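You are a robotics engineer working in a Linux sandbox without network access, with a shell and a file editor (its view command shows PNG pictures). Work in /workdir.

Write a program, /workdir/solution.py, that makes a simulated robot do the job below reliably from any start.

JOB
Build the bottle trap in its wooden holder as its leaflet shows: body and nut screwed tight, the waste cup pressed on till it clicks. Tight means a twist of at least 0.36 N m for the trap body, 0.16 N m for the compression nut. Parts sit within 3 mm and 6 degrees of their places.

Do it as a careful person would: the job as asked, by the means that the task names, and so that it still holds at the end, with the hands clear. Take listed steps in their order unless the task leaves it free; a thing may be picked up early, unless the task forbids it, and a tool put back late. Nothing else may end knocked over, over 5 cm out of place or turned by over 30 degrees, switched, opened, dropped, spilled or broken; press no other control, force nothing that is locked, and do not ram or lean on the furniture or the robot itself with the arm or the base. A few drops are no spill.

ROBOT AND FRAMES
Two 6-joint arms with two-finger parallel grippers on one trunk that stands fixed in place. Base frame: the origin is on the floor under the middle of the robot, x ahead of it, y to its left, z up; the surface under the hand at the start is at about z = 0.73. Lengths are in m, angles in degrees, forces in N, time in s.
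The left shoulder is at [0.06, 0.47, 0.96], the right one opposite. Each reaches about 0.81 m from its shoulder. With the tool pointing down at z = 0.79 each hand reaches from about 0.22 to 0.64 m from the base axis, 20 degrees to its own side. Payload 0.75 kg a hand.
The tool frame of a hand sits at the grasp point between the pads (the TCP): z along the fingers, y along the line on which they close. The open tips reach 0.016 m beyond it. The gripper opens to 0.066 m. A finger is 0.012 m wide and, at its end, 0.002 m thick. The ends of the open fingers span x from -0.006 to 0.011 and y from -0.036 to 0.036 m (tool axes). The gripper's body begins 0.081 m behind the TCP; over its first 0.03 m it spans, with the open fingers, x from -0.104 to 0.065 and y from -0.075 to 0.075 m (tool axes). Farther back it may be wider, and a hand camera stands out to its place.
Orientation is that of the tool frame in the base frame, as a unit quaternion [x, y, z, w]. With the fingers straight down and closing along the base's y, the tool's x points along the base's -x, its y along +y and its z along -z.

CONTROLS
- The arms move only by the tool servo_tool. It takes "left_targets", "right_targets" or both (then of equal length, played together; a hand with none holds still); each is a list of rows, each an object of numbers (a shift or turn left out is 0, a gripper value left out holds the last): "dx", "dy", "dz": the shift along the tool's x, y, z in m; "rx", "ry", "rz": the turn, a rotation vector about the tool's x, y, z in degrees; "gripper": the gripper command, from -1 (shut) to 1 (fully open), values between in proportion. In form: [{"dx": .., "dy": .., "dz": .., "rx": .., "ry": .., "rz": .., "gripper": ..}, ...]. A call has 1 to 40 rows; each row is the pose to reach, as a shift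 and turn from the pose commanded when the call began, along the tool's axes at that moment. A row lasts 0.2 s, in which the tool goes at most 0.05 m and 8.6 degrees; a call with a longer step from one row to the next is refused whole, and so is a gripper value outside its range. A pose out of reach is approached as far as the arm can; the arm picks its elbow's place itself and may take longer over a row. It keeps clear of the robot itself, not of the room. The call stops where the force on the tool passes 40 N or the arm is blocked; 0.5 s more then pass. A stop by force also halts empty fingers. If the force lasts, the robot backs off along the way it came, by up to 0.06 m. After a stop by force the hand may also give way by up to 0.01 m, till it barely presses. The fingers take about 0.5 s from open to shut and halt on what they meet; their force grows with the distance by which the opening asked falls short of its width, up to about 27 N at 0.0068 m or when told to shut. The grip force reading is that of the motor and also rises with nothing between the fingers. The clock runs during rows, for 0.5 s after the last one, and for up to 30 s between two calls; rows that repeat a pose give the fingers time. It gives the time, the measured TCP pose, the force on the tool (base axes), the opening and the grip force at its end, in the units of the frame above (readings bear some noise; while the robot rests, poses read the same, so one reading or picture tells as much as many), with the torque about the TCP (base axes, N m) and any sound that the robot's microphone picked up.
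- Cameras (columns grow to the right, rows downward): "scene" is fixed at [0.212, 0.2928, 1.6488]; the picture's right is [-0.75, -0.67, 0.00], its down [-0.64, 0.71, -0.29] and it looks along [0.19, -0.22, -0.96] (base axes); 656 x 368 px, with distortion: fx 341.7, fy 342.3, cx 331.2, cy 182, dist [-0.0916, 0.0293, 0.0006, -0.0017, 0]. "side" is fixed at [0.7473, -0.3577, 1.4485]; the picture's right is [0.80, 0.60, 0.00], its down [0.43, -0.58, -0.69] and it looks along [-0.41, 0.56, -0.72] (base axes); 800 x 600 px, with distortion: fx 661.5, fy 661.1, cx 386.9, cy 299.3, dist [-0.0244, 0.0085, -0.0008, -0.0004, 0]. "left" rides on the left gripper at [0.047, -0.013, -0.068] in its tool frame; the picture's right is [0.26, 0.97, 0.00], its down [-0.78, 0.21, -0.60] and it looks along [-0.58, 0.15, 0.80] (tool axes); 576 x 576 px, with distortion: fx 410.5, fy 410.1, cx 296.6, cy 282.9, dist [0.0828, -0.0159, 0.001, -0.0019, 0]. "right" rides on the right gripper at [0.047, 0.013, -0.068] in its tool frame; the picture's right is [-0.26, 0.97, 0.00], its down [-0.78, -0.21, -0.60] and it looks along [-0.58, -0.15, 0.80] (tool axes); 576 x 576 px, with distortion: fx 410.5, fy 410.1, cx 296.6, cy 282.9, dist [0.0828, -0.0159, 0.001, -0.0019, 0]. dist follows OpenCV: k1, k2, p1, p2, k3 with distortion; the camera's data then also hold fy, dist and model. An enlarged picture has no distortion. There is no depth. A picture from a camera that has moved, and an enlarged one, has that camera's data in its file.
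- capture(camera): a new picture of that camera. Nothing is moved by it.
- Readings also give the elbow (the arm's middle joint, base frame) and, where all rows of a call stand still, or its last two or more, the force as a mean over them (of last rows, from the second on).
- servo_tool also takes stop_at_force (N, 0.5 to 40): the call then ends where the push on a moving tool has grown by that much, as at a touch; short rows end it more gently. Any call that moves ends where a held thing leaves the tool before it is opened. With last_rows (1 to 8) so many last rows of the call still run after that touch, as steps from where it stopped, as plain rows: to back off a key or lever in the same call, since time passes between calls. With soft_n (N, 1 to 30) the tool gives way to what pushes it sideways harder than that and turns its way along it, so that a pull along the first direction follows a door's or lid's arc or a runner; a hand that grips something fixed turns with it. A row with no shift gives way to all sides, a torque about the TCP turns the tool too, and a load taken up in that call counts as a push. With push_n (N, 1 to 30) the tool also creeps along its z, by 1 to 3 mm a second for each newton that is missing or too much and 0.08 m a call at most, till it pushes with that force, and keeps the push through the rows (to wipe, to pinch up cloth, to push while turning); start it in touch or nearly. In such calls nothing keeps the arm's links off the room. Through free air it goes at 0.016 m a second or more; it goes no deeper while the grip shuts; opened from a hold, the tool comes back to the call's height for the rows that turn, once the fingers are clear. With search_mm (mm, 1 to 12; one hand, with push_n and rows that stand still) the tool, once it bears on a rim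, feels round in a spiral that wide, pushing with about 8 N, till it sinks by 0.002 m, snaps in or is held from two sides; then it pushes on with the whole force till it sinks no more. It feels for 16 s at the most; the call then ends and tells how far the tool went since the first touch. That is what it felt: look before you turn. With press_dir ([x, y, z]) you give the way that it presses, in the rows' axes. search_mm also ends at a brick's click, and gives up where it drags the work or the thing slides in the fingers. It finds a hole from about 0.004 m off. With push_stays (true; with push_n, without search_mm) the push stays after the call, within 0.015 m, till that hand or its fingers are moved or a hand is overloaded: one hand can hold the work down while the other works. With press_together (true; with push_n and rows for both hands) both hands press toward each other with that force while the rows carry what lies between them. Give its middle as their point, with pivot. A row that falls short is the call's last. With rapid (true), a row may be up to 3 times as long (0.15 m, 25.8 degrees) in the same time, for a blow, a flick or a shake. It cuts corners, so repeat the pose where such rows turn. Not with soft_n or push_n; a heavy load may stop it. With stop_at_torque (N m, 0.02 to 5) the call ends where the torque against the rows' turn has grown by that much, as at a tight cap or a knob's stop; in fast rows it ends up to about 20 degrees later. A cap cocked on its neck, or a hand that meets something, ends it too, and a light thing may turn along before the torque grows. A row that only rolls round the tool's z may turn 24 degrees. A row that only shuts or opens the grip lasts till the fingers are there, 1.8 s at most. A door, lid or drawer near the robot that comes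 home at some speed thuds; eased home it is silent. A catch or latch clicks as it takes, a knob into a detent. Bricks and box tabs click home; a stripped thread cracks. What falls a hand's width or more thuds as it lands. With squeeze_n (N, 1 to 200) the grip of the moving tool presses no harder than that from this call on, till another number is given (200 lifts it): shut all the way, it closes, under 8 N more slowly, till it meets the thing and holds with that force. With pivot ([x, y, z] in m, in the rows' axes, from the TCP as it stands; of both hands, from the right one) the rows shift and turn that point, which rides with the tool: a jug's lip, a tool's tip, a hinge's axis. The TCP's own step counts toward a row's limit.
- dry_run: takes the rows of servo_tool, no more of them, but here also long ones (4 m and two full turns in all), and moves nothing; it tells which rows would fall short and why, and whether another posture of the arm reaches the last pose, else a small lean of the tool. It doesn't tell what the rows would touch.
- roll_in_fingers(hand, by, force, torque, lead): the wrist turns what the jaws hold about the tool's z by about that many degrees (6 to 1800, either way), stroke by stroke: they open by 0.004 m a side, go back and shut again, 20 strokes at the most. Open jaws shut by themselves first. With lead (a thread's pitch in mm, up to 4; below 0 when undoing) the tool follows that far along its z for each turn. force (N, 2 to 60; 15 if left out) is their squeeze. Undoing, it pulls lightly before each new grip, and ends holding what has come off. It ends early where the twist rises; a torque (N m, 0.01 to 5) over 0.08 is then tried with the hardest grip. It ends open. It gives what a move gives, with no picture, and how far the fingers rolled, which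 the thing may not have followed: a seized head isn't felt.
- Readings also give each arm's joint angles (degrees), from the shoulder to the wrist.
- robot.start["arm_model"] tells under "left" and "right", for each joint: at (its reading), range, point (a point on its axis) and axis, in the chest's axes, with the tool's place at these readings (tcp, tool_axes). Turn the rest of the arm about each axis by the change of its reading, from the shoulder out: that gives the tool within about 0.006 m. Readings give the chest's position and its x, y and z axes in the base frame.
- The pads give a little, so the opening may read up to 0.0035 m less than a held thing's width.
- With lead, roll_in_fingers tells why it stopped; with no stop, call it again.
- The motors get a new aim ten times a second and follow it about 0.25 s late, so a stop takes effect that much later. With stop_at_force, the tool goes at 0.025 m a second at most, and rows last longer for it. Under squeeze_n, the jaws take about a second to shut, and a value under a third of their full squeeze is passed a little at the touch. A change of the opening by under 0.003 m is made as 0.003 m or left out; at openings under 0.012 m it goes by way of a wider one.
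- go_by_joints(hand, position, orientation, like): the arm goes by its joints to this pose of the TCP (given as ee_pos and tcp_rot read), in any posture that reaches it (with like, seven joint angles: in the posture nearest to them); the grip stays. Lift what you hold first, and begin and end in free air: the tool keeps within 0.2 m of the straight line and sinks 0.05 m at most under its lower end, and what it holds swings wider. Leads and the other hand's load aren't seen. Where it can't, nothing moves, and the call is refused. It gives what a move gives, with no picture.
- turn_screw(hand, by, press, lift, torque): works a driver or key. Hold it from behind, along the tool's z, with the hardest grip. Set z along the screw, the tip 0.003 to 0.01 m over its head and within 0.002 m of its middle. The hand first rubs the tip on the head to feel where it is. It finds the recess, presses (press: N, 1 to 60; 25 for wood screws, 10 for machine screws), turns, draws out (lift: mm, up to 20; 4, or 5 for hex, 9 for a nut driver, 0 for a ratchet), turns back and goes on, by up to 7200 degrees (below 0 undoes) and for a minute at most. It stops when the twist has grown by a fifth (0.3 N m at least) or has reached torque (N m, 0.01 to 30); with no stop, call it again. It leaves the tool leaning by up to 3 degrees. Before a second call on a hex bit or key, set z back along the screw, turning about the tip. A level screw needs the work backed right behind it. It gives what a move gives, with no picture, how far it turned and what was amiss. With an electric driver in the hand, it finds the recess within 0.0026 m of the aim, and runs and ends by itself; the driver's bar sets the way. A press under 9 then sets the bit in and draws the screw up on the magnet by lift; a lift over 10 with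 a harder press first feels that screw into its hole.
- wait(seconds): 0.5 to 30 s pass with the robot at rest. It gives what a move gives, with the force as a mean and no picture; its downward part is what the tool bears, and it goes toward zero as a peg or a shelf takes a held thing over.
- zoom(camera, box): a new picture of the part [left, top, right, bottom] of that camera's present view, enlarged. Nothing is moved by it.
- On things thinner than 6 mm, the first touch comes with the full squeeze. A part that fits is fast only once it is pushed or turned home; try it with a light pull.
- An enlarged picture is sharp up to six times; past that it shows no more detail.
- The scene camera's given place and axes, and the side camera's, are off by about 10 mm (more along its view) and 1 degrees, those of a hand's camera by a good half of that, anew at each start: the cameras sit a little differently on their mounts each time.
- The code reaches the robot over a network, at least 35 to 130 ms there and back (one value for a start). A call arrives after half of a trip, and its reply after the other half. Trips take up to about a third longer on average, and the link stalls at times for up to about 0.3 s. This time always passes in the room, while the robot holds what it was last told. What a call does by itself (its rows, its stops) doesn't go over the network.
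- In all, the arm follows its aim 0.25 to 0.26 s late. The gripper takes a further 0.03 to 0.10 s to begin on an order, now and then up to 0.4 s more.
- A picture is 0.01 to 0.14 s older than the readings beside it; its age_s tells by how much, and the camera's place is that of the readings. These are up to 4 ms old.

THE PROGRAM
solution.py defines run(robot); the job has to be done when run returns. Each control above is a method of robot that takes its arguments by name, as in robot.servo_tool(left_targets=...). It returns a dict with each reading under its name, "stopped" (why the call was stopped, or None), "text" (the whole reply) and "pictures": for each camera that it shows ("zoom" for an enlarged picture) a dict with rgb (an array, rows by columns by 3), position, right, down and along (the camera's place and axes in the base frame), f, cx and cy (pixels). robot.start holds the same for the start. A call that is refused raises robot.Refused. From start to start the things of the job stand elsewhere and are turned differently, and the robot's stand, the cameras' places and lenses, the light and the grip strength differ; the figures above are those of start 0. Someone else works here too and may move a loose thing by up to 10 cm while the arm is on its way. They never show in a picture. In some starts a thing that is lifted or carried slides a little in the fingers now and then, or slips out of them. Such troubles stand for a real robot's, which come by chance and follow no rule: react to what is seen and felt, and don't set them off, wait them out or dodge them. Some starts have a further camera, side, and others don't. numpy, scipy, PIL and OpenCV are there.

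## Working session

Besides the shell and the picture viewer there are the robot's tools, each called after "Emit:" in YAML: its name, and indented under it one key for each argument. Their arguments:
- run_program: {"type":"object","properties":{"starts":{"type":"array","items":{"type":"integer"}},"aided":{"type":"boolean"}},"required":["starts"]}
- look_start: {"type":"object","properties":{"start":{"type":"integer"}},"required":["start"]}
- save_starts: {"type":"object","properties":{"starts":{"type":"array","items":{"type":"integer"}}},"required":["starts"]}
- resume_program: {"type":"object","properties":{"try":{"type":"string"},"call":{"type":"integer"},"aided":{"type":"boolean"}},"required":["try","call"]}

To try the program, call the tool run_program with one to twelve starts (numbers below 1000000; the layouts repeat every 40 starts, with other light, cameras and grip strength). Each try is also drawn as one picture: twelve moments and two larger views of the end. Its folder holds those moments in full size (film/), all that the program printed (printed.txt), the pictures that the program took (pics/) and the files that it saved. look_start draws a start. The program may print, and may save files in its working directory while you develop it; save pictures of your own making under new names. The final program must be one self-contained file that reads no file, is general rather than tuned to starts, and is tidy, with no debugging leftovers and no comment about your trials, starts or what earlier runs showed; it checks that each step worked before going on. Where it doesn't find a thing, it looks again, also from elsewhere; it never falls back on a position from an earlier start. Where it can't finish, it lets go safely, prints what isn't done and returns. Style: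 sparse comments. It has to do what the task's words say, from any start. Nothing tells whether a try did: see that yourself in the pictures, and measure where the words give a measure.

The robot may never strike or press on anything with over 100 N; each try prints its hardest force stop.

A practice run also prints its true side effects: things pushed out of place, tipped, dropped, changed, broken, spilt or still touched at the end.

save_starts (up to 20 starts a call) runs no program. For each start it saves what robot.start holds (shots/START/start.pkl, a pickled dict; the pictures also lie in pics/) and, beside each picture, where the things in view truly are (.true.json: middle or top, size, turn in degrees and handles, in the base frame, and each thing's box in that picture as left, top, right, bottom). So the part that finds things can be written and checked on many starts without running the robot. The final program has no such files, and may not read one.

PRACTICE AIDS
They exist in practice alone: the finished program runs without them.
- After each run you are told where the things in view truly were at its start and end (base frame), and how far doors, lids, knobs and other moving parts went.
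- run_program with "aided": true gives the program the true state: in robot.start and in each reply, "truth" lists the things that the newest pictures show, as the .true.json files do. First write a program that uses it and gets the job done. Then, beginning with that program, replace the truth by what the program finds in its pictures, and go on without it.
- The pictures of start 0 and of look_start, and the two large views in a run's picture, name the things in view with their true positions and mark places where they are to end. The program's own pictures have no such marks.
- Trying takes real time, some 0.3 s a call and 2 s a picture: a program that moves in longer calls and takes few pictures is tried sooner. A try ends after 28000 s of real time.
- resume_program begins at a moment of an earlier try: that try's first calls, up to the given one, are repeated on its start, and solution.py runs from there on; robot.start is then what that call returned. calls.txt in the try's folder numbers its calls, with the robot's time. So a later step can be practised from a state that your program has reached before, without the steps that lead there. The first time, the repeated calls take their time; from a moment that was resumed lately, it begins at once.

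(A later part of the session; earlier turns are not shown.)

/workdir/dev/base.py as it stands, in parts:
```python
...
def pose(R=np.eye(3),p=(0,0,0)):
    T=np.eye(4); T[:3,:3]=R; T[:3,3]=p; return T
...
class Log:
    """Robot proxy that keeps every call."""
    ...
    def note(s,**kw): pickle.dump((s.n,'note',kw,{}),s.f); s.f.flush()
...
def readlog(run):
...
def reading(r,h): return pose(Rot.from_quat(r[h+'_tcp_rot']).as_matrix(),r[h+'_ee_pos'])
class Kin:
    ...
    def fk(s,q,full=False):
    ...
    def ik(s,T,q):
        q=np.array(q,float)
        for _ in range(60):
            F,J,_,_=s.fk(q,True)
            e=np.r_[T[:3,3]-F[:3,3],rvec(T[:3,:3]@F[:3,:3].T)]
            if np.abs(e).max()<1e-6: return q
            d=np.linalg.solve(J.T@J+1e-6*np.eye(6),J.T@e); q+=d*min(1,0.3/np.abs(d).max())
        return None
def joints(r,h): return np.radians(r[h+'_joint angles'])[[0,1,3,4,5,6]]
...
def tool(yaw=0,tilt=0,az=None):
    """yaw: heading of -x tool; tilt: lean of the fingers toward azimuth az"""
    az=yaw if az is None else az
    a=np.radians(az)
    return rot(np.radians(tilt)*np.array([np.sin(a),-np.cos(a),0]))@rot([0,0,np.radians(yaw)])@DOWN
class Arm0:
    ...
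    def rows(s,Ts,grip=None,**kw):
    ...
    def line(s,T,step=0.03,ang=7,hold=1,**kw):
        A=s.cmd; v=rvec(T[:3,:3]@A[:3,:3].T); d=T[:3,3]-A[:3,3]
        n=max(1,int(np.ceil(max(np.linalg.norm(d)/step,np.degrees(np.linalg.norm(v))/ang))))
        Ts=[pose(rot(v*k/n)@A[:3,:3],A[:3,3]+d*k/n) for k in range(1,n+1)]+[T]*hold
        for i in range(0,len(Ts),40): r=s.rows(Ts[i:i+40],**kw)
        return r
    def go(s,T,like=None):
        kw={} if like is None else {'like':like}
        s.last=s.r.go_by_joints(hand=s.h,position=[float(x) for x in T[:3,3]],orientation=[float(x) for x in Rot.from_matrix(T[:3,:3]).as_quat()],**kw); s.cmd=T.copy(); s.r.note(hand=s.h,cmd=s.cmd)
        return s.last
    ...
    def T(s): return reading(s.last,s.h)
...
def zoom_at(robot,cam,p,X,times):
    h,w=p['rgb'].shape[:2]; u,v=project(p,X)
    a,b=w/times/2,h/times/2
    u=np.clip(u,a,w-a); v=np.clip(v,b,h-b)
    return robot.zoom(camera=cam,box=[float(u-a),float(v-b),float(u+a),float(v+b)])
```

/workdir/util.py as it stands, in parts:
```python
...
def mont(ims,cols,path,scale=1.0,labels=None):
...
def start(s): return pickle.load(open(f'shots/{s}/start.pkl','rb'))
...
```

Emit:
run_program:
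  starts: [0,1,2]

```text
start 0: the program ran to its end; ended at 193 s after 148 calls; force stops 0; side effects: none; picture: runs/007_start0/film.png
truly, at the start (base frame, m): trap bowl middle [0.604, 0.145, 0.76], turned -52.0 degrees; bowl seal middle [0.323, 0.187, 0.746], turned -105.0 degrees; inlet tube middle [0.454, -0.108, 0.782], turned 43.0 degrees; tube seal middle [0.302, 0.109, 0.747], turned -105.0 degrees; basket strainer middle [0.411, 0.327, 0.744], turned 158.0 degrees; trap body middle [0.558, 0.31, 0.756], turned 165.0 degrees; compression nut middle [0.421, 0.006, 0.742], turned 73.0 degrees; waste cup middle [0.334, -0.065, 0.749], turned 102.0 degrees; soap tank middle [0.31, 0.41, 0.753], turned -90.0 degrees; drip dish middle [0.395, 0.41, 0.738], turned -90.0 degrees; bristle head middle [0.49, 0.41, 0.749], turned -90.0 degrees; tube stand middle [0.525, -0.035, 0.747], turned -90.0 degrees; tank cap middle [0.565, 0.41, 0.739], turned -90.0 degrees; seal rest middle [0.314, 0.153, 0.737], turned -15.0 degrees
truly, at the end (base frame, m): trap bowl middle [0.604, 0.145, 0.76], turned -52.0 degrees; bowl seal middle [0.323, 0.187, 0.746], turned -105.0 degrees; inlet tube middle [0.454, -0.108, 0.782], turned 43.0 degrees; tube seal middle [0.302, 0.109, 0.747], turned -105.0 degrees; basket strainer middle [0.411, 0.327, 0.744], turned 158.0 degrees; trap body middle [0.558, 0.31, 0.756], turned 165.0 degrees; compression nut middle [0.421, 0.006, 0.742], turned 73.0 degrees; waste cup middle [0.334, -0.065, 0.749], turned 102.0 degrees; plate divider middle [0.375, -0.48, 0.778], turned -90.0 degrees; plate divider middle [0.415, -0.48, 0.778], turned -90.0 degrees; soap tank middle [0.31, 0.41, 0.753], turned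 -90.0 degrees; plate divider middle [0.455, -0.48, 0.778], turned -90.0 degrees; plate divider middle [0.495, -0.48, 0.778], turned -90.0 degrees; drip dish middle [0.395, 0.41, 0.738], turned -90.0 degrees; divider block middle [0.455, -0.48, 0.741], turned -90.0 degrees; plate divider middle [0.535, -0.48, 0.778], turned -90.0 degrees

start 1: the program ran to its end; ended at 190 s after 148 calls; force stops 0; side effects: none; picture: runs/007_start1/film.png
truly, at the start (base frame, m): trap bowl middle [0.607, -0.085, 0.76], turned -13.0 degrees; bowl seal middle [0.347, -0.005, 0.746], turned -80.0 degrees; inlet tube middle [0.395, -0.231, 0.782], turned 7.0 degrees; tube seal middle [0.361, -0.084, 0.747], turned -80.0 degrees; basket strainer middle [0.367, 0.097, 0.744], turned 102.0 degrees; trap body middle [0.595, 0.13, 0.756], turned 166.0 degrees; compression nut middle [0.478, 0.092, 0.742], turned 161.0 degrees; waste cup middle [0.582, -0.261, 0.749], turned 91.0 degrees; seal rest middle [0.353, -0.04, 0.737], turned 10.0 degrees; tube stand middle [0.575, -0.185, 0.747], turned -90.0 degrees; soap tank middle [0.36, 0.26, 0.753], turned -90.0 degrees; drip dish middle [0.445, 0.26, 0.738], turned -90.0 degrees
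truly, at the end (base frame, m): trap bowl middle [0.607, -0.085, 0.76], turned -13.0 degrees; bowl seal middle [0.347, -0.005, 0.746], turned -80.0 degrees; inlet tube middle [0.395, -0.231, 0.782], turned 7.0 degrees; tube seal middle [0.361, -0.084, 0.747], turned -80.0 degrees; basket strainer middle [0.367, 0.097, 0.744], turned 102.0 degrees; trap body middle [0.595, 0.13, 0.756], turned 166.0 degrees; compression nut middle [0.478, 0.092, 0.742], turned 161.0 degrees; waste cup middle [0.582, -0.261, 0.749], turned 91.0 degrees; plate divider middle [0.425, -0.63, 0.778], turned -90.0 degrees; plate divider middle [0.465, -0.63, 0.778], turned -90.0 degrees; green tea towel middle [0.451, 0.609, 0.754], its own corners [[0.445, 0.627, 0.733], [0.538, 0.499, 0.745], [0.37, 0.535, 0.733], [0.41, 0.743, 0.733]], 23% lying open; plate divider middle [0.505, -0.63, 0.778], turned -90.0 degrees; plate divider middle [0.545, -0.63, 0.778], turned -90.0 degrees; divider block middle [0.505, -0.63, 0.741], turned -90.0 degrees; soap tank middle [0.36, 0.26, 0.753], turned -90.0 degrees; plate divider middle [0.585, -0.63, 0.778], turned -90.0 degrees

start 2: the program ran to its end; ended at 199 s after 148 calls; force stops 0; side effects: none; picture: runs/007_start2/film.png
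truly, at the start (base frame, m): trap bowl middle [0.469, 0.104, 0.76], turned -84.0 degrees; bowl seal middle [0.312, -0.067, 0.746], turned -117.0 degrees; inlet tube middle [0.26, -0.242, 0.782], turned -134.0 degrees; tube seal middle [0.276, -0.138, 0.747], turned -117.0 degrees; basket strainer middle [0.376, 0.105, 0.744], turned -47.0 degrees; trap body middle [0.602, 0.01, 0.756], turned -52.0 degrees; compression nut middle [0.619, -0.271, 0.742], turned 116.0 degrees; waste cup middle [0.511, -0.13, 0.749], turned -3.0 degrees; soap tank middle [0.31, 0.21, 0.753], turned -90.0 degrees; drip dish middle [0.395, 0.21, 0.738], turned -90.0 degrees; seal rest middle [0.296, -0.098, 0.737], turned -27.0 degrees; bristle head middle [0.49, 0.21, 0.749], turned -90.0 degrees; tube stand middle [0.525, -0.235, 0.747], turned -90.0 degrees; tank cap middle [0.565, 0.21, 0.739], turned -90.0 degrees
truly, at the end (base frame, m): trap bowl middle [0.469, 0.104, 0.76], turned -84.0 degrees; bowl seal middle [0.312, -0.067, 0.746], turned -117.0 degrees; inlet tube middle [0.26, -0.242, 0.782], turned -134.0 degrees; tube seal middle [0.276, -0.138, 0.747], turned -117.0 degrees; basket strainer middle [0.376, 0.105, 0.744], turned -47.0 degrees; trap body middle [0.602, 0.01, 0.756], turned -52.0 degrees; compression nut middle [0.619, -0.271, 0.742], turned 116.0 degrees; waste cup middle [0.511, -0.13, 0.749], turned -3.0 degrees; green tea towel middle [0.401, 0.559, 0.754], its own corners [[0.395, 0.577, 0.733], [0.488, 0.449, 0.745], [0.32, 0.485, 0.733], [0.36, 0.693, 0.733]], 23% lying open; plate divider middle [0.375, -0.68, 0.778], turned -90.0 degrees; plate divider middle [0.415, -0.68, 0.778], turned -90.0 degrees; plate divider middle [0.455, -0.68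, 0.778], turned -90.0 degrees; plate divider middle [0.495, -0.68, 0.778], turned -90.0 degrees; divider block middle [0.455, -0.68, 0.741], turned -90.0 degrees; plate divider middle [0.535, -0.68, 0.778], turned -90.0 degrees; soap tank middle [0.31, 0.21, 0.753], turned -90.0 degrees
```

```bash
cd /workdir; cat > t.py <<'EOF'
import sys; sys.path.insert(0,'dev')
from base import *
import glob
np.set_printoptions(suppress=True,linewidth=220,precision=2)
allr={}
for run in sorted(glob.glob('runs/007*')):
    lg=readlog(run[5:]); K={h:Kin(lg[0][3]['arm_model'][h]) for h in ('left','right')}; rec={'left':[],'right':[]}
    for n,name,kw,d in lg:
        if name=='note':
            if 'cmd' in kw: cmd=kw['cmd']
            if 'tag' in kw:
                h=kw['h']; k=K[h]; q=joints(last,h); qc=k.ik(cmd,q); qr=k.ik(reading(last,h),q); T,J,P,A=k.fk(qr,True)
                tau=J.T@np.r_[last[h+'_wrist_force'],last[h+'_torque']]
                # gravity levers of wrist point & tcp about each axis
                lev=lambda X:np.cross(A,X-P)[:,2]
                rec[h].append(dict(tag=kw['tag'],s=kw['sg'],dq=qc-qr,dq2=qc-q,tau=tau,q=q,e=lev(P[2]),w=lev(P[4]),t=lev(T[:3,3]),dd=qr-q))
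        elif 'left_ee_pos' in d: last=d
    for h,r in rec.items():
        allr[run,h]=r
        dq=np.array([x['dq'] for x in r]); tau=np.array([x['tau'] for x in r]); s=np.array([x['s'] for x in r])
        print(run,h,'ik-q',np.degrees(np.std([x['dd'] for x in r],0)))
        print('  kp',np.array([np.polyfit(dq[:,j],tau[:,j],1)[0] for j in range(6)]),'off',np.array([np.polyfit(dq[:,j],tau[:,j],1)[1] for j in range(6)]))
        print('  +',np.array([np.degrees(dq[s[:,j]>0,j]).mean() for j in range(6)]),np.array([np.degrees(dq[s[:,j]>0,j]).std() for j in range(6)]))
        print('  -',np.array([np.degrees(dq[s[:,j]<0,j]).mean() for j in range(6)]),np.array([np.degrees(dq[s[:,j]<0,j]).std() for j in range(6)]))
pickle.dump(allr,open('v/fric.pkl','wb'))
import cv2
im=np.full((900,1500,3),255,'u1'); cols=[(0,0,255),(0,160,0),(255,0,0),(0,160,255),(160,0,160),(100,100,100)]
for c,(key,r) in zip(cols,allr.items()):
    for x in r:
        for pj,j in enumerate((1,2,4)):
            cv2.circle(im,(int(pj*500+20+abs(x['t'][j])*(650 if j<4 else 2200)),int(300-np.degrees(x['dq'][j])*150)),3,c,-1 if x['s'][j]>0 else 1)
for y in range(-4,3): cv2.line(im,(0,300-150*y),(1500,300-150*y),(200,200,200))
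cv2.imwrite('v/a.png',im)
EOF
python3 t.py
```

```text
runs/007_start0 left ik-q [0.04 0.04 0.06 0.06 0.07 0.08]
  kp [ -88.64 -100.62 -256.42  -27.81  -25.11   -4.57] off [-0.06 -1.71 -1.56  0.01 -0.21  0.  ]
  + [ 0.12 -0.16  0.02  0.14  0.15  0.08] [0.09 0.2  0.23 0.17 0.34 0.2 ]
  - [-0.19 -2.34 -0.75 -0.04 -0.3  -0.14] [0.08 0.3  0.22 0.19 0.17 0.21]
runs/007_start0 right ik-q [0.04 0.04 0.07 0.06 0.07 0.07]
  kp [ -57.61  -38.37 -332.5   -40.74 -139.34   -2.96] off [-0.03 -0.37 -2.13  0.06 -0.01 -0.  ]
  + [ 0.12 -0.2  -0.03  0.22  0.2   0.15] [0.09 0.16 0.37 0.17 0.16 0.2 ]
  - [-0.16 -2.42 -0.79 -0.12 -0.24 -0.23] [0.1  0.28 0.22 0.16 0.33 0.19]
runs/007_start1 left ik-q [0.03 0.05 0.08 0.06 0.08 0.06]
  kp [ -65.94    0.5  -452.12   -5.93  138.83   -4.5 ] off [-0.03  0.55 -2.78  0.   -0.09 -0.  ]
  + [ 0.17 -0.32  0.12  0.16  0.16  0.22] [0.08 0.13 0.13 0.2  0.16 0.18]
  - [-0.16 -2.31 -0.79 -0.21 -0.26 -0.15] [0.07 0.36 0.15 0.14 0.2  0.17]
runs/007_start1 right ik-q [0.04 0.06 0.11 0.06 0.09 0.06]
  kp [ -80.92  -77.52 -218.47   -6.34 -167.52   -6.45] off [-0.01 -1.58 -1.54 -0.02 -0.55 -0.  ]
  + [ 0.2  -0.24 -0.02  0.16  0.14  0.12] [0.07 0.15 0.25 0.15 0.19 0.12]
  - [-0.14 -2.57 -0.66 -0.16 -0.26 -0.11] [0.08 0.36 0.21 0.15 0.17 0.19]
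runs/007_start2 left ik-q [0.04 0.05 0.08 0.07 0.08 0.09]
  kp [-107.13  -54.42 -448.25   -2.27 -262.43   -1.24] off [-0.02 -0.94 -2.92 -0.01 -0.79  0.  ]
  + [ 0.17 -0.19  0.01  0.17  0.09  0.22] [0.09 0.16 0.18 0.18 0.2  0.18]
  - [-0.11 -2.59 -0.73 -0.18 -0.26 -0.09] [0.1  0.26 0.2  0.25 0.24 0.29]
runs/007_start2 right ik-q [0.03 0.06 0.11 0.07 0.1  0.08]
  kp [-106.13  -56.66 -210.35   -0.8   -68.78   -1.92] off [ 0.07 -0.8  -1.35  0.04 -0.17  0.01]
  + [ 0.22 -0.26 -0.05  0.13  0.09  0.31] [0.11 0.24 0.27 0.18 0.2  0.19]
  - [-0.15 -2.55 -0.71 -0.17 -0.19 -0.15] [0.11 0.37 0.34 0.2  0.28 0.24]
```

View /workdir/v/a.png

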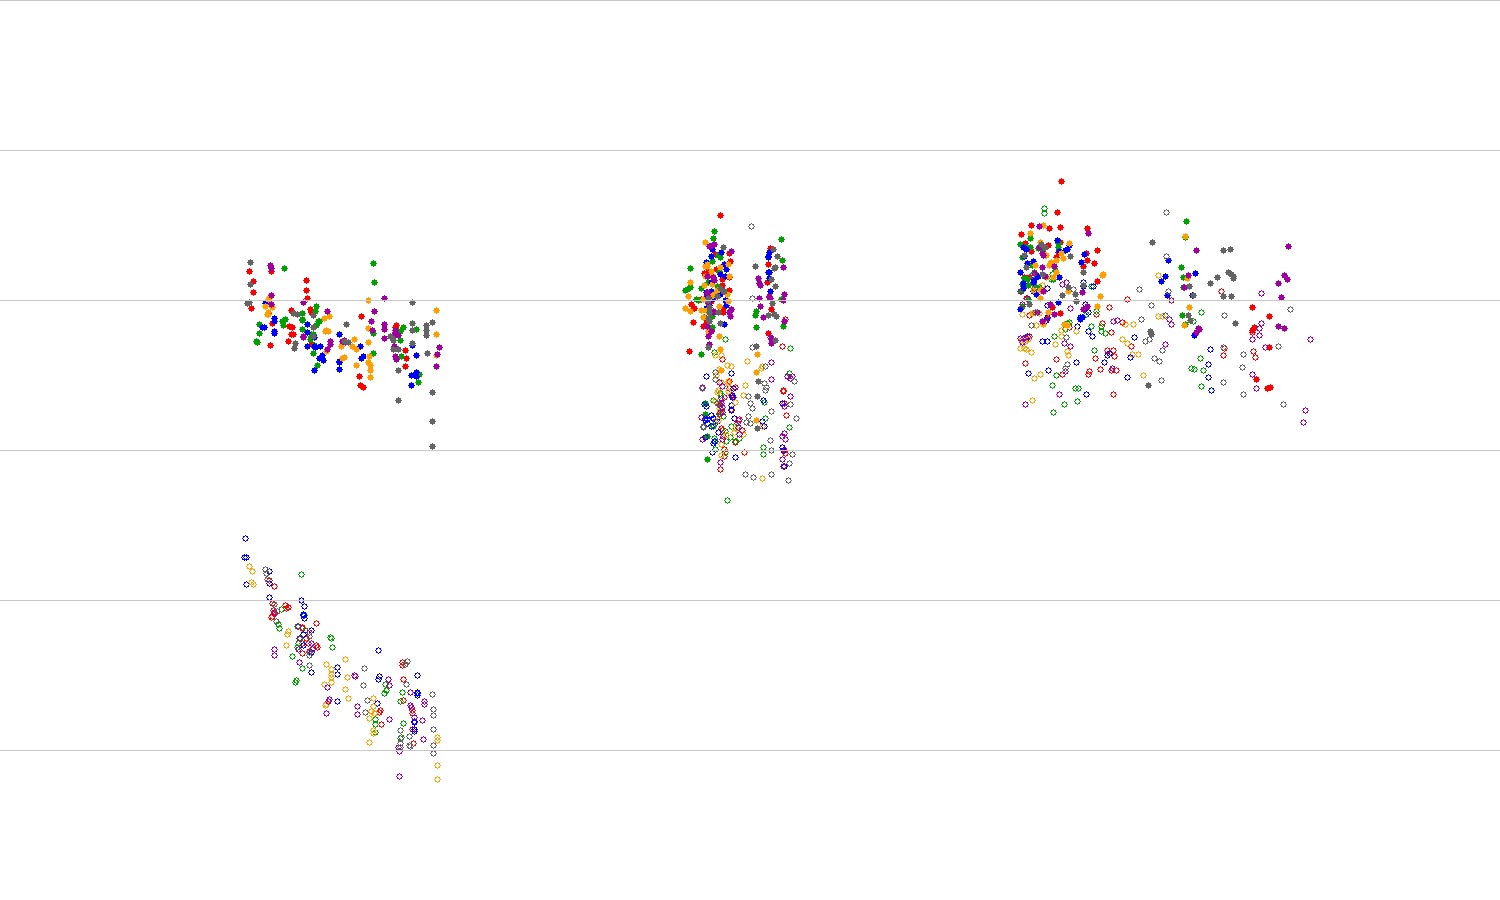

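```bash
cd /workdir; cat > t.py <<'EOF'
import sys; sys.path.insert(0,'dev')
from base import *
np.set_printoptions(suppress=True,linewidth=220,precision=2)
allr=pickle.load(open('v/fric.pkl','rb'))
r=list(allr.values())[0]
for x in r[:21]: print(x['tag'][:1],x['s'],np.degrees(x['dq']),np.degrees(x['dq2']),x['tau'])
X=[x for r in allr.values() for x in r]
st=[[],[]]
for a,b in zip(X[:-1],X[1:]):
    if b['tag']=='small': st[a['tag']=='small'].append(0.25-np.degrees(b['dq']-a['dq'])*b['s'])
for s in st: print('step',np.mean(s,0),np.std(s,0))
for j in range(6):
  for sg in (1,-1):
    Y=[x for x in X if x['s'][j]==sg and x['tag']=='small']
    A=np.array([[1,x['e'][j],x['w'][j],x['t'][j]] for x in Y]); y=np.degrees([x['dq'][j] for x in Y])
    c=np.linalg.solve(A.T@A+1e-3*np.eye(4),A.T@y); print(j,sg,c,round(np.std(y-A@c),3),round(np.std(y),3))
EOF
python3 t.py
```

```text
b [-1  1  1 -1  1  1] [-0.19  0.19 -0.21  0.12  0.32  0.1 ] [-0.15  0.16 -0.25  0.1   0.35  0.16] [ 0.15 -1.43 -1.31  0.16 -0.33 -0.01]
b [ 1 -1 -1  1 -1 -1] [-0.13 -2.04 -0.95  0.49 -0.1  -0.37] [-0.05 -1.94 -1.05  0.4  -0.05 -0.44] [-0.49  2.68  1.84 -0.36  0.18 -0.02]
s [ 1 -1 -1  1 -1 -1] [ 0.07 -2.06 -0.82  0.28 -0.16 -0.33] [-0.   -1.99 -0.9   0.35 -0.1  -0.39] [-0.15  2.41  1.43 -0.2   0.13 -0.03]
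s [ 1 -1 -1  1 -1 -1] [-0.03 -2.05 -0.8   0.25 -0.05 -0.37] [-0.05 -2.04 -0.75  0.2  -0.05 -0.34] [-0.15  2.46  1.64 -0.25  0.   -0.  ]
b [-1  1  1 -1  1  1] [-0.3  -0.16 -0.01  0.01  0.5   0.02] [-0.25 -0.14  0.05  0.    0.45  0.16] [ 0.12 -2.16 -1.82  0.17 -0.44  0.02]
s [-1  1  1 -1  1  1] [-0.28 -0.3   0.19 -0.    0.09 -0.17] [-0.3  -0.29  0.2   0.05  0.1  -0.19] [ 0.13 -1.8  -1.72  0.15 -0.48  0.03]
s [-1  1  1 -1  1  1] [-0.28 -0.09 -0.16  0.11  0.44 -0.1 ] [-0.25 -0.14 -0.05  0.1   0.35 -0.14] [ 0.17 -1.89 -1.87  0.16 -0.33  0.03]
b [1 1 1 1 1 1] [ 0.18  0.12 -0.06  0.06  0.36  0.29] [ 0.24  0.1   0.06 -0.02  0.23  0.34] [-0.17 -2.09 -1.66 -0.22 -0.25 -0.06]
b [-1 -1 -1 -1 -1 -1] [-0.17 -1.87 -0.76 -0.31 -0.4  -0.21] [-0.16 -1.9  -0.74 -0.32 -0.37 -0.16] [0.35 2.35 1.48 0.31 0.12 0.05]
s [-1 -1 -1 -1 -1 -1] [-0.21 -2.12 -0.39 -0.   -0.5  -0.27] [-0.21 -2.15 -0.39  0.03 -0.52 -0.31] [ 0.2   2.06  0.2   0.18 -0.63  0.01]
s [-1 -1 -1 -1 -1 -1] [-0.27 -2.03 -0.65 -0.01 -0.18 -0.52] [-0.26 -2.1  -0.64 -0.02 -0.27 -0.46] [ 0.3   1.97  0.71  0.3  -0.21  0.07]
b [1 1 1 1 1 1] [ 0.15  0.05 -0.15  0.16  0.48  0.11] [ 0.14  0.1  -0.24  0.18  0.53  0.04] [-0.22 -1.67 -1.42 -0.22 -0.25 -0.04]
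s [1 1 1 1 1 1] [ 0.17 -0.05 -0.03  0.21  0.29  0.19] [ 0.09 -0.05  0.01  0.33  0.28  0.09] [-0.49 -1.49 -1.82 -0.35 -0.69 -0.04]
s [1 1 1 1 1 1] [ 0.17  0.19 -0.34  0.14  0.49  0.3 ] [ 0.14  0.2  -0.34  0.18  0.43  0.24] [-0.33 -1.4  -0.81 -0.21 -0.09 -0.01]
b [-1 -1  1 -1 -1 -1] [-0.22 -2.19  0.06 -0.21 -0.34 -0.31] [-0.25 -2.24  0.16 -0.22 -0.44 -0.35] [ 0.69  0.26 -4.36  0.11 -2.74  0.07]
b [ 1  1 -1  1  1  1] [ 0.12  0.06 -0.99  0.1   0.12  0.06] [ 0.15  0.06 -0.94  0.08  0.06  0.05] [-0.43  0.97  4.48 -0.15  2.38 -0.1 ]
s [ 1  1 -1  1  1  1] [ 0.03  0.13 -1.04  0.42  0.33 -0.06] [ 0.1   0.11 -0.99  0.33  0.31  0.  ] [-0.38  0.7   3.98 -0.08  2.17 -0.04]
s [ 1  1 -1  1  1  1] [ 0.15  0.01 -0.91  0.07  0.24  0.34] [ 0.15  0.06 -0.94  0.08  0.26  0.25] [-0.25  1.01  4.68 -0.08  2.54 -0.08]
b [-1 -1  1 -1 -1 -1] [-0.28 -2.19  0.15 -0.04 -0.38 -0.2 ] [-0.25 -2.14  0.16 -0.12 -0.34 -0.15] [ 0.8   0.16 -4.08  0.23 -2.56  0.06]
s [-1 -1  1 -1 -1 -1] [-0.09 -2.36  0.31 -0.29 -0.63  0.  ] [-0.1  -2.39  0.31 -0.37 -0.59  0.1 ] [ 0.67  0.4  -3.75  0.09 -2.42  0.02]
s [-1 -1  1 -1 -1 -1] [-0.3  -2.29  0.26 -0.06 -0.47 -0.22] [-0.35 -2.24  0.26 -0.02 -0.54 -0.25] [ 0.52 -0.25 -4.74 -0.03 -2.79  0.04]
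step [0.26 0.28 0.3  0.29 0.26 0.32] [0.1  0.15 0.24 0.21 0.24 0.23]
step [0.25 0.23 0.29 0.27 0.28 0.2 ] [0.11 0.12 0.2  0.23 0.23 0.26]
0 1 [0.16 0.   0.   0.  ] 0.096 0.096
0 -1 [-0.15  0.    0.    0.  ] 0.096 0.096
1 1 [0.42 0.51 0.89 0.37] 0.144 0.18
1 -1 [ 0.03 -1.18  4.36  1.47] 0.129 0.343
2 1 [ 1.26  0.    4.63 -0.23] 0.222 0.228
2 -1 [-2.66  0.   -6.38 -0.31] 0.23 0.237
3 1 [ 0.14 -0.01 -0.02  1.63] 0.166 0.171
3 -1 [-0.12  0.08  0.07  2.63] 0.18 0.191
4 1 [ 0.47 -0.98  0.    2.67] 0.185 0.211
4 -1 [-0.3   0.33  0.    1.27] 0.219 0.224
5 1 [ 0.16  0.4  -0.02  0.02] 0.199 0.199
5 -1 [-0.13  0.31 -0.01  0.03] 0.208 0.209
```

```bash
cd /workdir && cat > solution.py <<'EOF'
import sys; sys.path.insert(0,'/workdir/dev')
from base import *
def run(robot):
    np.set_printoptions(suppress=True,linewidth=250,precision=2)
    robot=Log(robot)
    L,R=Arm0(robot,'left'),Arm0(robot,'right')
    R.go(pose(tool(0),[0.3,-0.5,1.0]))
    T=pose(tool(-46),[0.43,0.085,0.87]); L.go(pose(p=[0,0,.1])@T); L.line(T)
    K=L.kin; q=K.ik(T,joints(L.last,'left')); out=[]
    for j in range(6):
        e=np.eye(6)[j]
        for k in (0.5,1): L.rows([K.fk(q+e*np.radians(k*(3 if j==1 else 1.2)))]*2)
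        q=q+e*np.radians(3 if j==1 else 1.2); robot.wait(seconds=1); a=[];b=[]; p0=None
        for k in range(34):
            q=q+e*np.radians(0.05 if k<26 else 0); r=L.rows([K.fk(q)])
            if p0 is None: p0=np.array(r['left_ee_pos']); q0=joints(r,'left'); J=K.fk(q,True)[1][:3,j]
            a.append(np.degrees((joints(r,'left')-q)[j])); b.append(np.degrees((joints(r,'left')-q0)[j]) if j==5 else np.degrees(J@(np.array(r['left_ee_pos'])-p0)/(J@J)))
        print(j,'pos',np.array(b)); print('  q-cmd',np.array(a))
        q=q-e*np.radians(4.3 if j==1 else 2.5); L.rows([K.fk(q)]*3)
EOF
```

```text
(no output)
```

Emit:
run_program:
  starts: [0]

```text
start 0: the program ran to its end; ended at 188 s after 231 calls; force stops 0; side effects: none; picture: runs/008_start0/film.png
truly, at the start (base frame, m): trap bowl middle [0.604, 0.145, 0.76], turned -52.0 degrees; bowl seal middle [0.323, 0.187, 0.746], turned -105.0 degrees; inlet tube middle [0.454, -0.108, 0.782], turned 43.0 degrees; tube seal middle [0.302, 0.109, 0.747], turned -105.0 degrees; basket strainer middle [0.411, 0.327, 0.744], turned 158.0 degrees; trap body middle [0.558, 0.31, 0.756], turned 165.0 degrees; compression nut middle [0.421, 0.006, 0.742], turned 73.0 degrees; waste cup middle [0.334, -0.065, 0.749], turned 102.0 degrees; soap tank middle [0.31, 0.41, 0.753], turned -90.0 degrees; drip dish middle [0.395, 0.41, 0.738], turned -90.0 degrees; bristle head middle [0.49, 0.41, 0.749], turned -90.0 degrees; tube stand middle [0.525, -0.035, 0.747], turned -90.0 degrees; tank cap middle [0.565, 0.41, 0.739], turned -90.0 degrees; seal rest middle [0.314, 0.153, 0.737], turned -15.0 degrees
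truly, at the end (base frame, m): trap bowl middle [0.604, 0.145, 0.76], turned -52.0 degrees; bowl seal middle [0.323, 0.187, 0.746], turned -105.0 degrees; inlet tube middle [0.454, -0.108, 0.782], turned 43.0 degrees; tube seal middle [0.302, 0.109, 0.747], turned -105.0 degrees; basket strainer middle [0.411, 0.327, 0.744], turned 158.0 degrees; trap body middle [0.558, 0.31, 0.756], turned 165.0 degrees; compression nut middle [0.421, 0.006, 0.742], turned 73.0 degrees; waste cup middle [0.334, -0.065, 0.749], turned 102.0 degrees; seal rest middle [0.314, 0.153, 0.737], turned -15.0 degrees; tube stand middle [0.525, -0.035, 0.747], turned -90.0 degrees; plate divider middle [0.375, -0.48, 0.778], turned -90.0 degrees; plate divider middle [0.415, -0.48, 0.778], turned -90.0 degrees; plate divider middle [0.455, -0.48, 0.778], turned -90.0 degrees; plate divider middle [0.495, -0.48, 0.778], turned -90.0 degrees; divider block middle [0.455, -0.48, 0.741], turned -90.0 degrees; plate divider middle [0.535, -0.48, 0.778], turned -90.0 degrees
0 pos [0.   0.01 0.01 0.07 0.15 0.22 0.29 0.27 0.45 0.46 0.46 0.52 0.54 0.54 0.65 0.68 0.72 0.78 0.91 0.93 0.96 1.11 1.11 1.16 1.17 1.18 1.19 1.2  1.21 1.21 1.21 1.22 1.23 1.23]
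  q-cmd [-0.09 -0.14 -0.19 -0.24 -0.19 -0.14 -0.09 -0.14 -0.09 -0.14 -0.19 -0.14 -0.19 -0.24 -0.19 -0.14 -0.19 -0.24 -0.09 -0.14 -0.19 -0.04 -0.09 -0.14 -0.09 -0.14 -0.14 -0.14 -0.14 -0.14 -0.14 -0.14 -0.14 -0.14]
1 pos [0.   0.02 0.04 0.07 0.1  0.19 0.33 0.35 0.39 0.41 0.48 0.5  0.56 0.89 0.94 0.93 0.94 0.95 0.97 1.   1.04 1.06 1.08 1.12 1.27 1.3  1.31 1.32 1.35 1.36 1.37 1.39 1.4  1.42]
  q-cmd [0.27 0.22 0.17 0.12 0.17 0.12 0.17 0.22 0.17 0.12 0.17 0.12 0.17 0.42 0.37 0.32 0.27 0.32 0.27 0.22 0.17 0.12 0.07 0.02 0.07 0.02 0.02 0.02 0.02 0.02 0.02 0.12 0.12 0.12]
2 pos [0.   0.47 0.48 0.47 0.46 0.44 0.42 0.4  0.39 0.5  0.5  0.56 0.53 0.48 0.47 0.46 0.45 0.5  0.51 0.5  0.71 0.7  0.68 0.67 0.82 0.82 0.84 0.84 0.84 0.84 0.83 0.84 0.84 0.83]
  q-cmd [0.31 0.76 0.71 0.66 0.61 0.56 0.51 0.56 0.51 0.56 0.51 0.46 0.31 0.26 0.21 0.16 0.11 0.16 0.21 0.16 0.41 0.36 0.31 0.26 0.41 0.36 0.36 0.36 0.46 0.46 0.46 0.46 0.46 0.46]
3 pos [0.   0.   0.48 0.48 0.46 0.46 0.53 0.53 0.55 0.99 0.99 1.01 1.01 1.01 1.01 1.03 1.03 1.05 1.07 1.09 1.14 1.56 1.56 1.56 1.59 1.59 1.59 1.57 1.59 1.59 1.61 1.63 1.63 1.63]
  q-cmd [-0.35 -0.4   0.05  0.   -0.05 -0.1  -0.15 -0.2  -0.25  0.1   0.05  0.   -0.05 -0.1  -0.15 -0.2  -0.25 -0.3  -0.35 -0.4  -0.45 -0.1  -0.15 -0.2  -0.25 -0.3  -0.3  -0.3  -0.3  -0.3  -0.3  -0.3  -0.3  -0.3 ]
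4 pos [0.   0.   0.61 0.55 0.57 0.59 0.59 0.59 0.59 0.75 0.91 0.89 0.91 0.95 0.97 1.01 1.03 1.08 1.08 1.12 1.18 1.22 1.91 1.87 1.85 1.83 1.85 1.87 1.87 1.87 1.87 1.89 1.91 1.91]
  q-cmd [-0.69 -0.74 -0.09 -0.14 -0.19 -0.24 -0.29 -0.34 -0.39 -0.44 -0.39 -0.44 -0.49 -0.54 -0.59 -0.64 -0.69 -0.74 -0.79 -0.74 -0.79 -0.84 -0.19 -0.14 -0.19 -0.24 -0.24 -0.24 -0.24 -0.24 -0.24 -0.24 -0.24 -0.24]
5 pos [0.  0.  0.  0.  0.  0.  0.  0.3 0.3 0.3 0.3 0.3 0.6 0.6 0.6 0.6 0.6 0.6 0.9 0.9 0.9 0.9 0.9 0.9 0.9 0.9 0.9 0.9 0.9 0.9 0.9 0.9 0.9 0.9]
  q-cmd [-0.15 -0.2  -0.25 -0.3  -0.35 -0.4  -0.45 -0.2  -0.25 -0.3  -0.35 -0.4  -0.15 -0.2  -0.25 -0.3  -0.35 -0.4  -0.15 -0.2  -0.25 -0.3  -0.35 -0.4  -0.45 -0.5  -0.5  -0.5  -0.5  -0.5  -0.5  -0.5  -0.5  -0.5 ]
```

```bash
cd /workdir && cat > solution.py <<'EOF'
import sys; sys.path.insert(0,'/workdir/dev')
from base import *
def run(robot):
    robot=Log(robot)
    th={t['name']:t for t in robot.start['truth']}
    L,R=Arm0(robot,'left'),Arm0(robot,'right')
    R.go(pose(tool(0),[0.3,-0.5,1.0]))
    for A,sg,names in ((L,1,['trap body','trap bowl','basket strainer','bowl seal','tube seal']),(R,-1,['waste cup','inlet tube','compression nut','tube stand'])):
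        for n in names:
            c=np.array(th[n]['centre']); az0=np.degrees(np.arctan2(c[1]-sg*0.47,c[0]-0.06))
            for daz,tilt,dist in ((0,0,0.11),(0,30,0.14),(-40,15,0.13),(50,15,0.13),(20,42,0.19)):
                az=az0+daz*sg; Rm=tool(az,tilt)
                if n=='inlet tube': dist+=0.05
                if n=='trap bowl' and tilt<20: Rm=tool(az,20,az0)
                p=c-Rm@np.array([-0.3*dist+0.02,0,dist]); p[2]=max(p[2],0.86 if sg>0 else 0.88)
                T=pose(Rm,p); q=A.kin.ik(T,joints(robot.start,A.h))
                if q is None or q[2]<0.1: print('skip',n,daz); continue
                try: A.go(T,like=[float(x) for x in np.degrees(np.insert(q,2,0))])
                except robot.Refused as e: print(n,e); continue
                robot.note(part=n,h=A.h)
                pic=robot.capture(camera=A.h)['pictures'][A.h]
                zoom_at(robot,A.h,pic,c,min(4,np.linalg.norm(c-pic['position'])/(0.105 if n in('inlet tube','trap body') else 0.075)))
        A.go(pose(tool(0),[0.3,0.5*sg,1.0]))
EOF
```

```text
(no output)
```

Emit:
run_program:
  starts: [0]
  aided: true

```text
start 0: the program ran to its end; ended at 99 s after 135 calls; force stops 0; side effects: none; picture: runs/009_start0/film.png
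truly, at the start (base frame, m): trap bowl middle [0.604, 0.145, 0.76], turned -52.0 degrees; bowl seal middle [0.323, 0.187, 0.746], turned -105.0 degrees; inlet tube middle [0.454, -0.108, 0.782], turned 43.0 degrees; tube seal middle [0.302, 0.109, 0.747], turned -105.0 degrees; basket strainer middle [0.411, 0.327, 0.744], turned 158.0 degrees; trap body middle [0.558, 0.31, 0.756], turned 165.0 degrees; compression nut middle [0.421, 0.006, 0.742], turned 73.0 degrees; waste cup middle [0.334, -0.065, 0.749], turned 102.0 degrees; soap tank middle [0.31, 0.41, 0.753], turned -90.0 degrees; drip dish middle [0.395, 0.41, 0.738], turned -90.0 degrees; bristle head middle [0.49, 0.41, 0.749], turned -90.0 degrees; tube stand middle [0.525, -0.035, 0.747], turned -90.0 degrees; tank cap middle [0.565, 0.41, 0.739], turned -90.0 degrees; seal rest middle [0.314, 0.153, 0.737], turned -15.0 degrees
truly, at the end (base frame, m): trap bowl middle [0.604, 0.145, 0.76], turned -52.0 degrees; bowl seal middle [0.323, 0.187, 0.746], turned -105.0 degrees; inlet tube middle [0.454, -0.108, 0.782], turned 43.0 degrees; tube seal middle [0.302, 0.109, 0.747], turned -105.0 degrees; basket strainer middle [0.411, 0.327, 0.744], turned 158.0 degrees; trap body middle [0.558, 0.31, 0.756], turned 165.0 degrees; compression nut middle [0.421, 0.006, 0.742], turned 73.0 degrees; waste cup middle [0.334, -0.065, 0.749], turned 102.0 degrees; plate divider middle [0.375, -0.48, 0.778], turned -90.0 degrees; plate divider middle [0.415, -0.48, 0.778], turned -90.0 degrees; soap tank middle [0.31, 0.41, 0.753], turned -90.0 degrees; plate divider middle [0.455, -0.48, 0.778], turned -90.0 degrees; plate divider middle [0.495, -0.48, 0.778], turned -90.0 degrees; drip dish middle [0.395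, 0.41, 0.738], turned -90.0 degrees; divider block middle [0.455, -0.48, 0.741], turned -90.0 degrees; plate divider middle [0.535, -0.48, 0.778], turned -90.0 degrees
skip tube stand 0
```

```bash
cd /workdir; cat runs/009*/printed.txt; cat > t.py <<'EOF'
import sys; sys.path.insert(0,'dev')
from base import *; from util import *
lg=readlog('009'); Z={}
for n,name,kw,d in lg:
    if name=='note' and 'part' in kw: part=kw['part']
    if name=='zoom': Z.setdefault(part,[]).append(bgr(d['pictures']['zoom'])[::-1,::-1])
mont([z for k in ['trap body','trap bowl','inlet tube','waste cup'] for z in (Z[k]+Z[k])[:5]],5,'v/a.png',0.62)
mont([z for k in ['basket strainer','bowl seal','tube seal','compression nut'] for z in (Z[k]+Z[k])[:5]],5,'v/b.png',0.55)
EOF
python3 t.py
```

```text
skip tube stand 0
```

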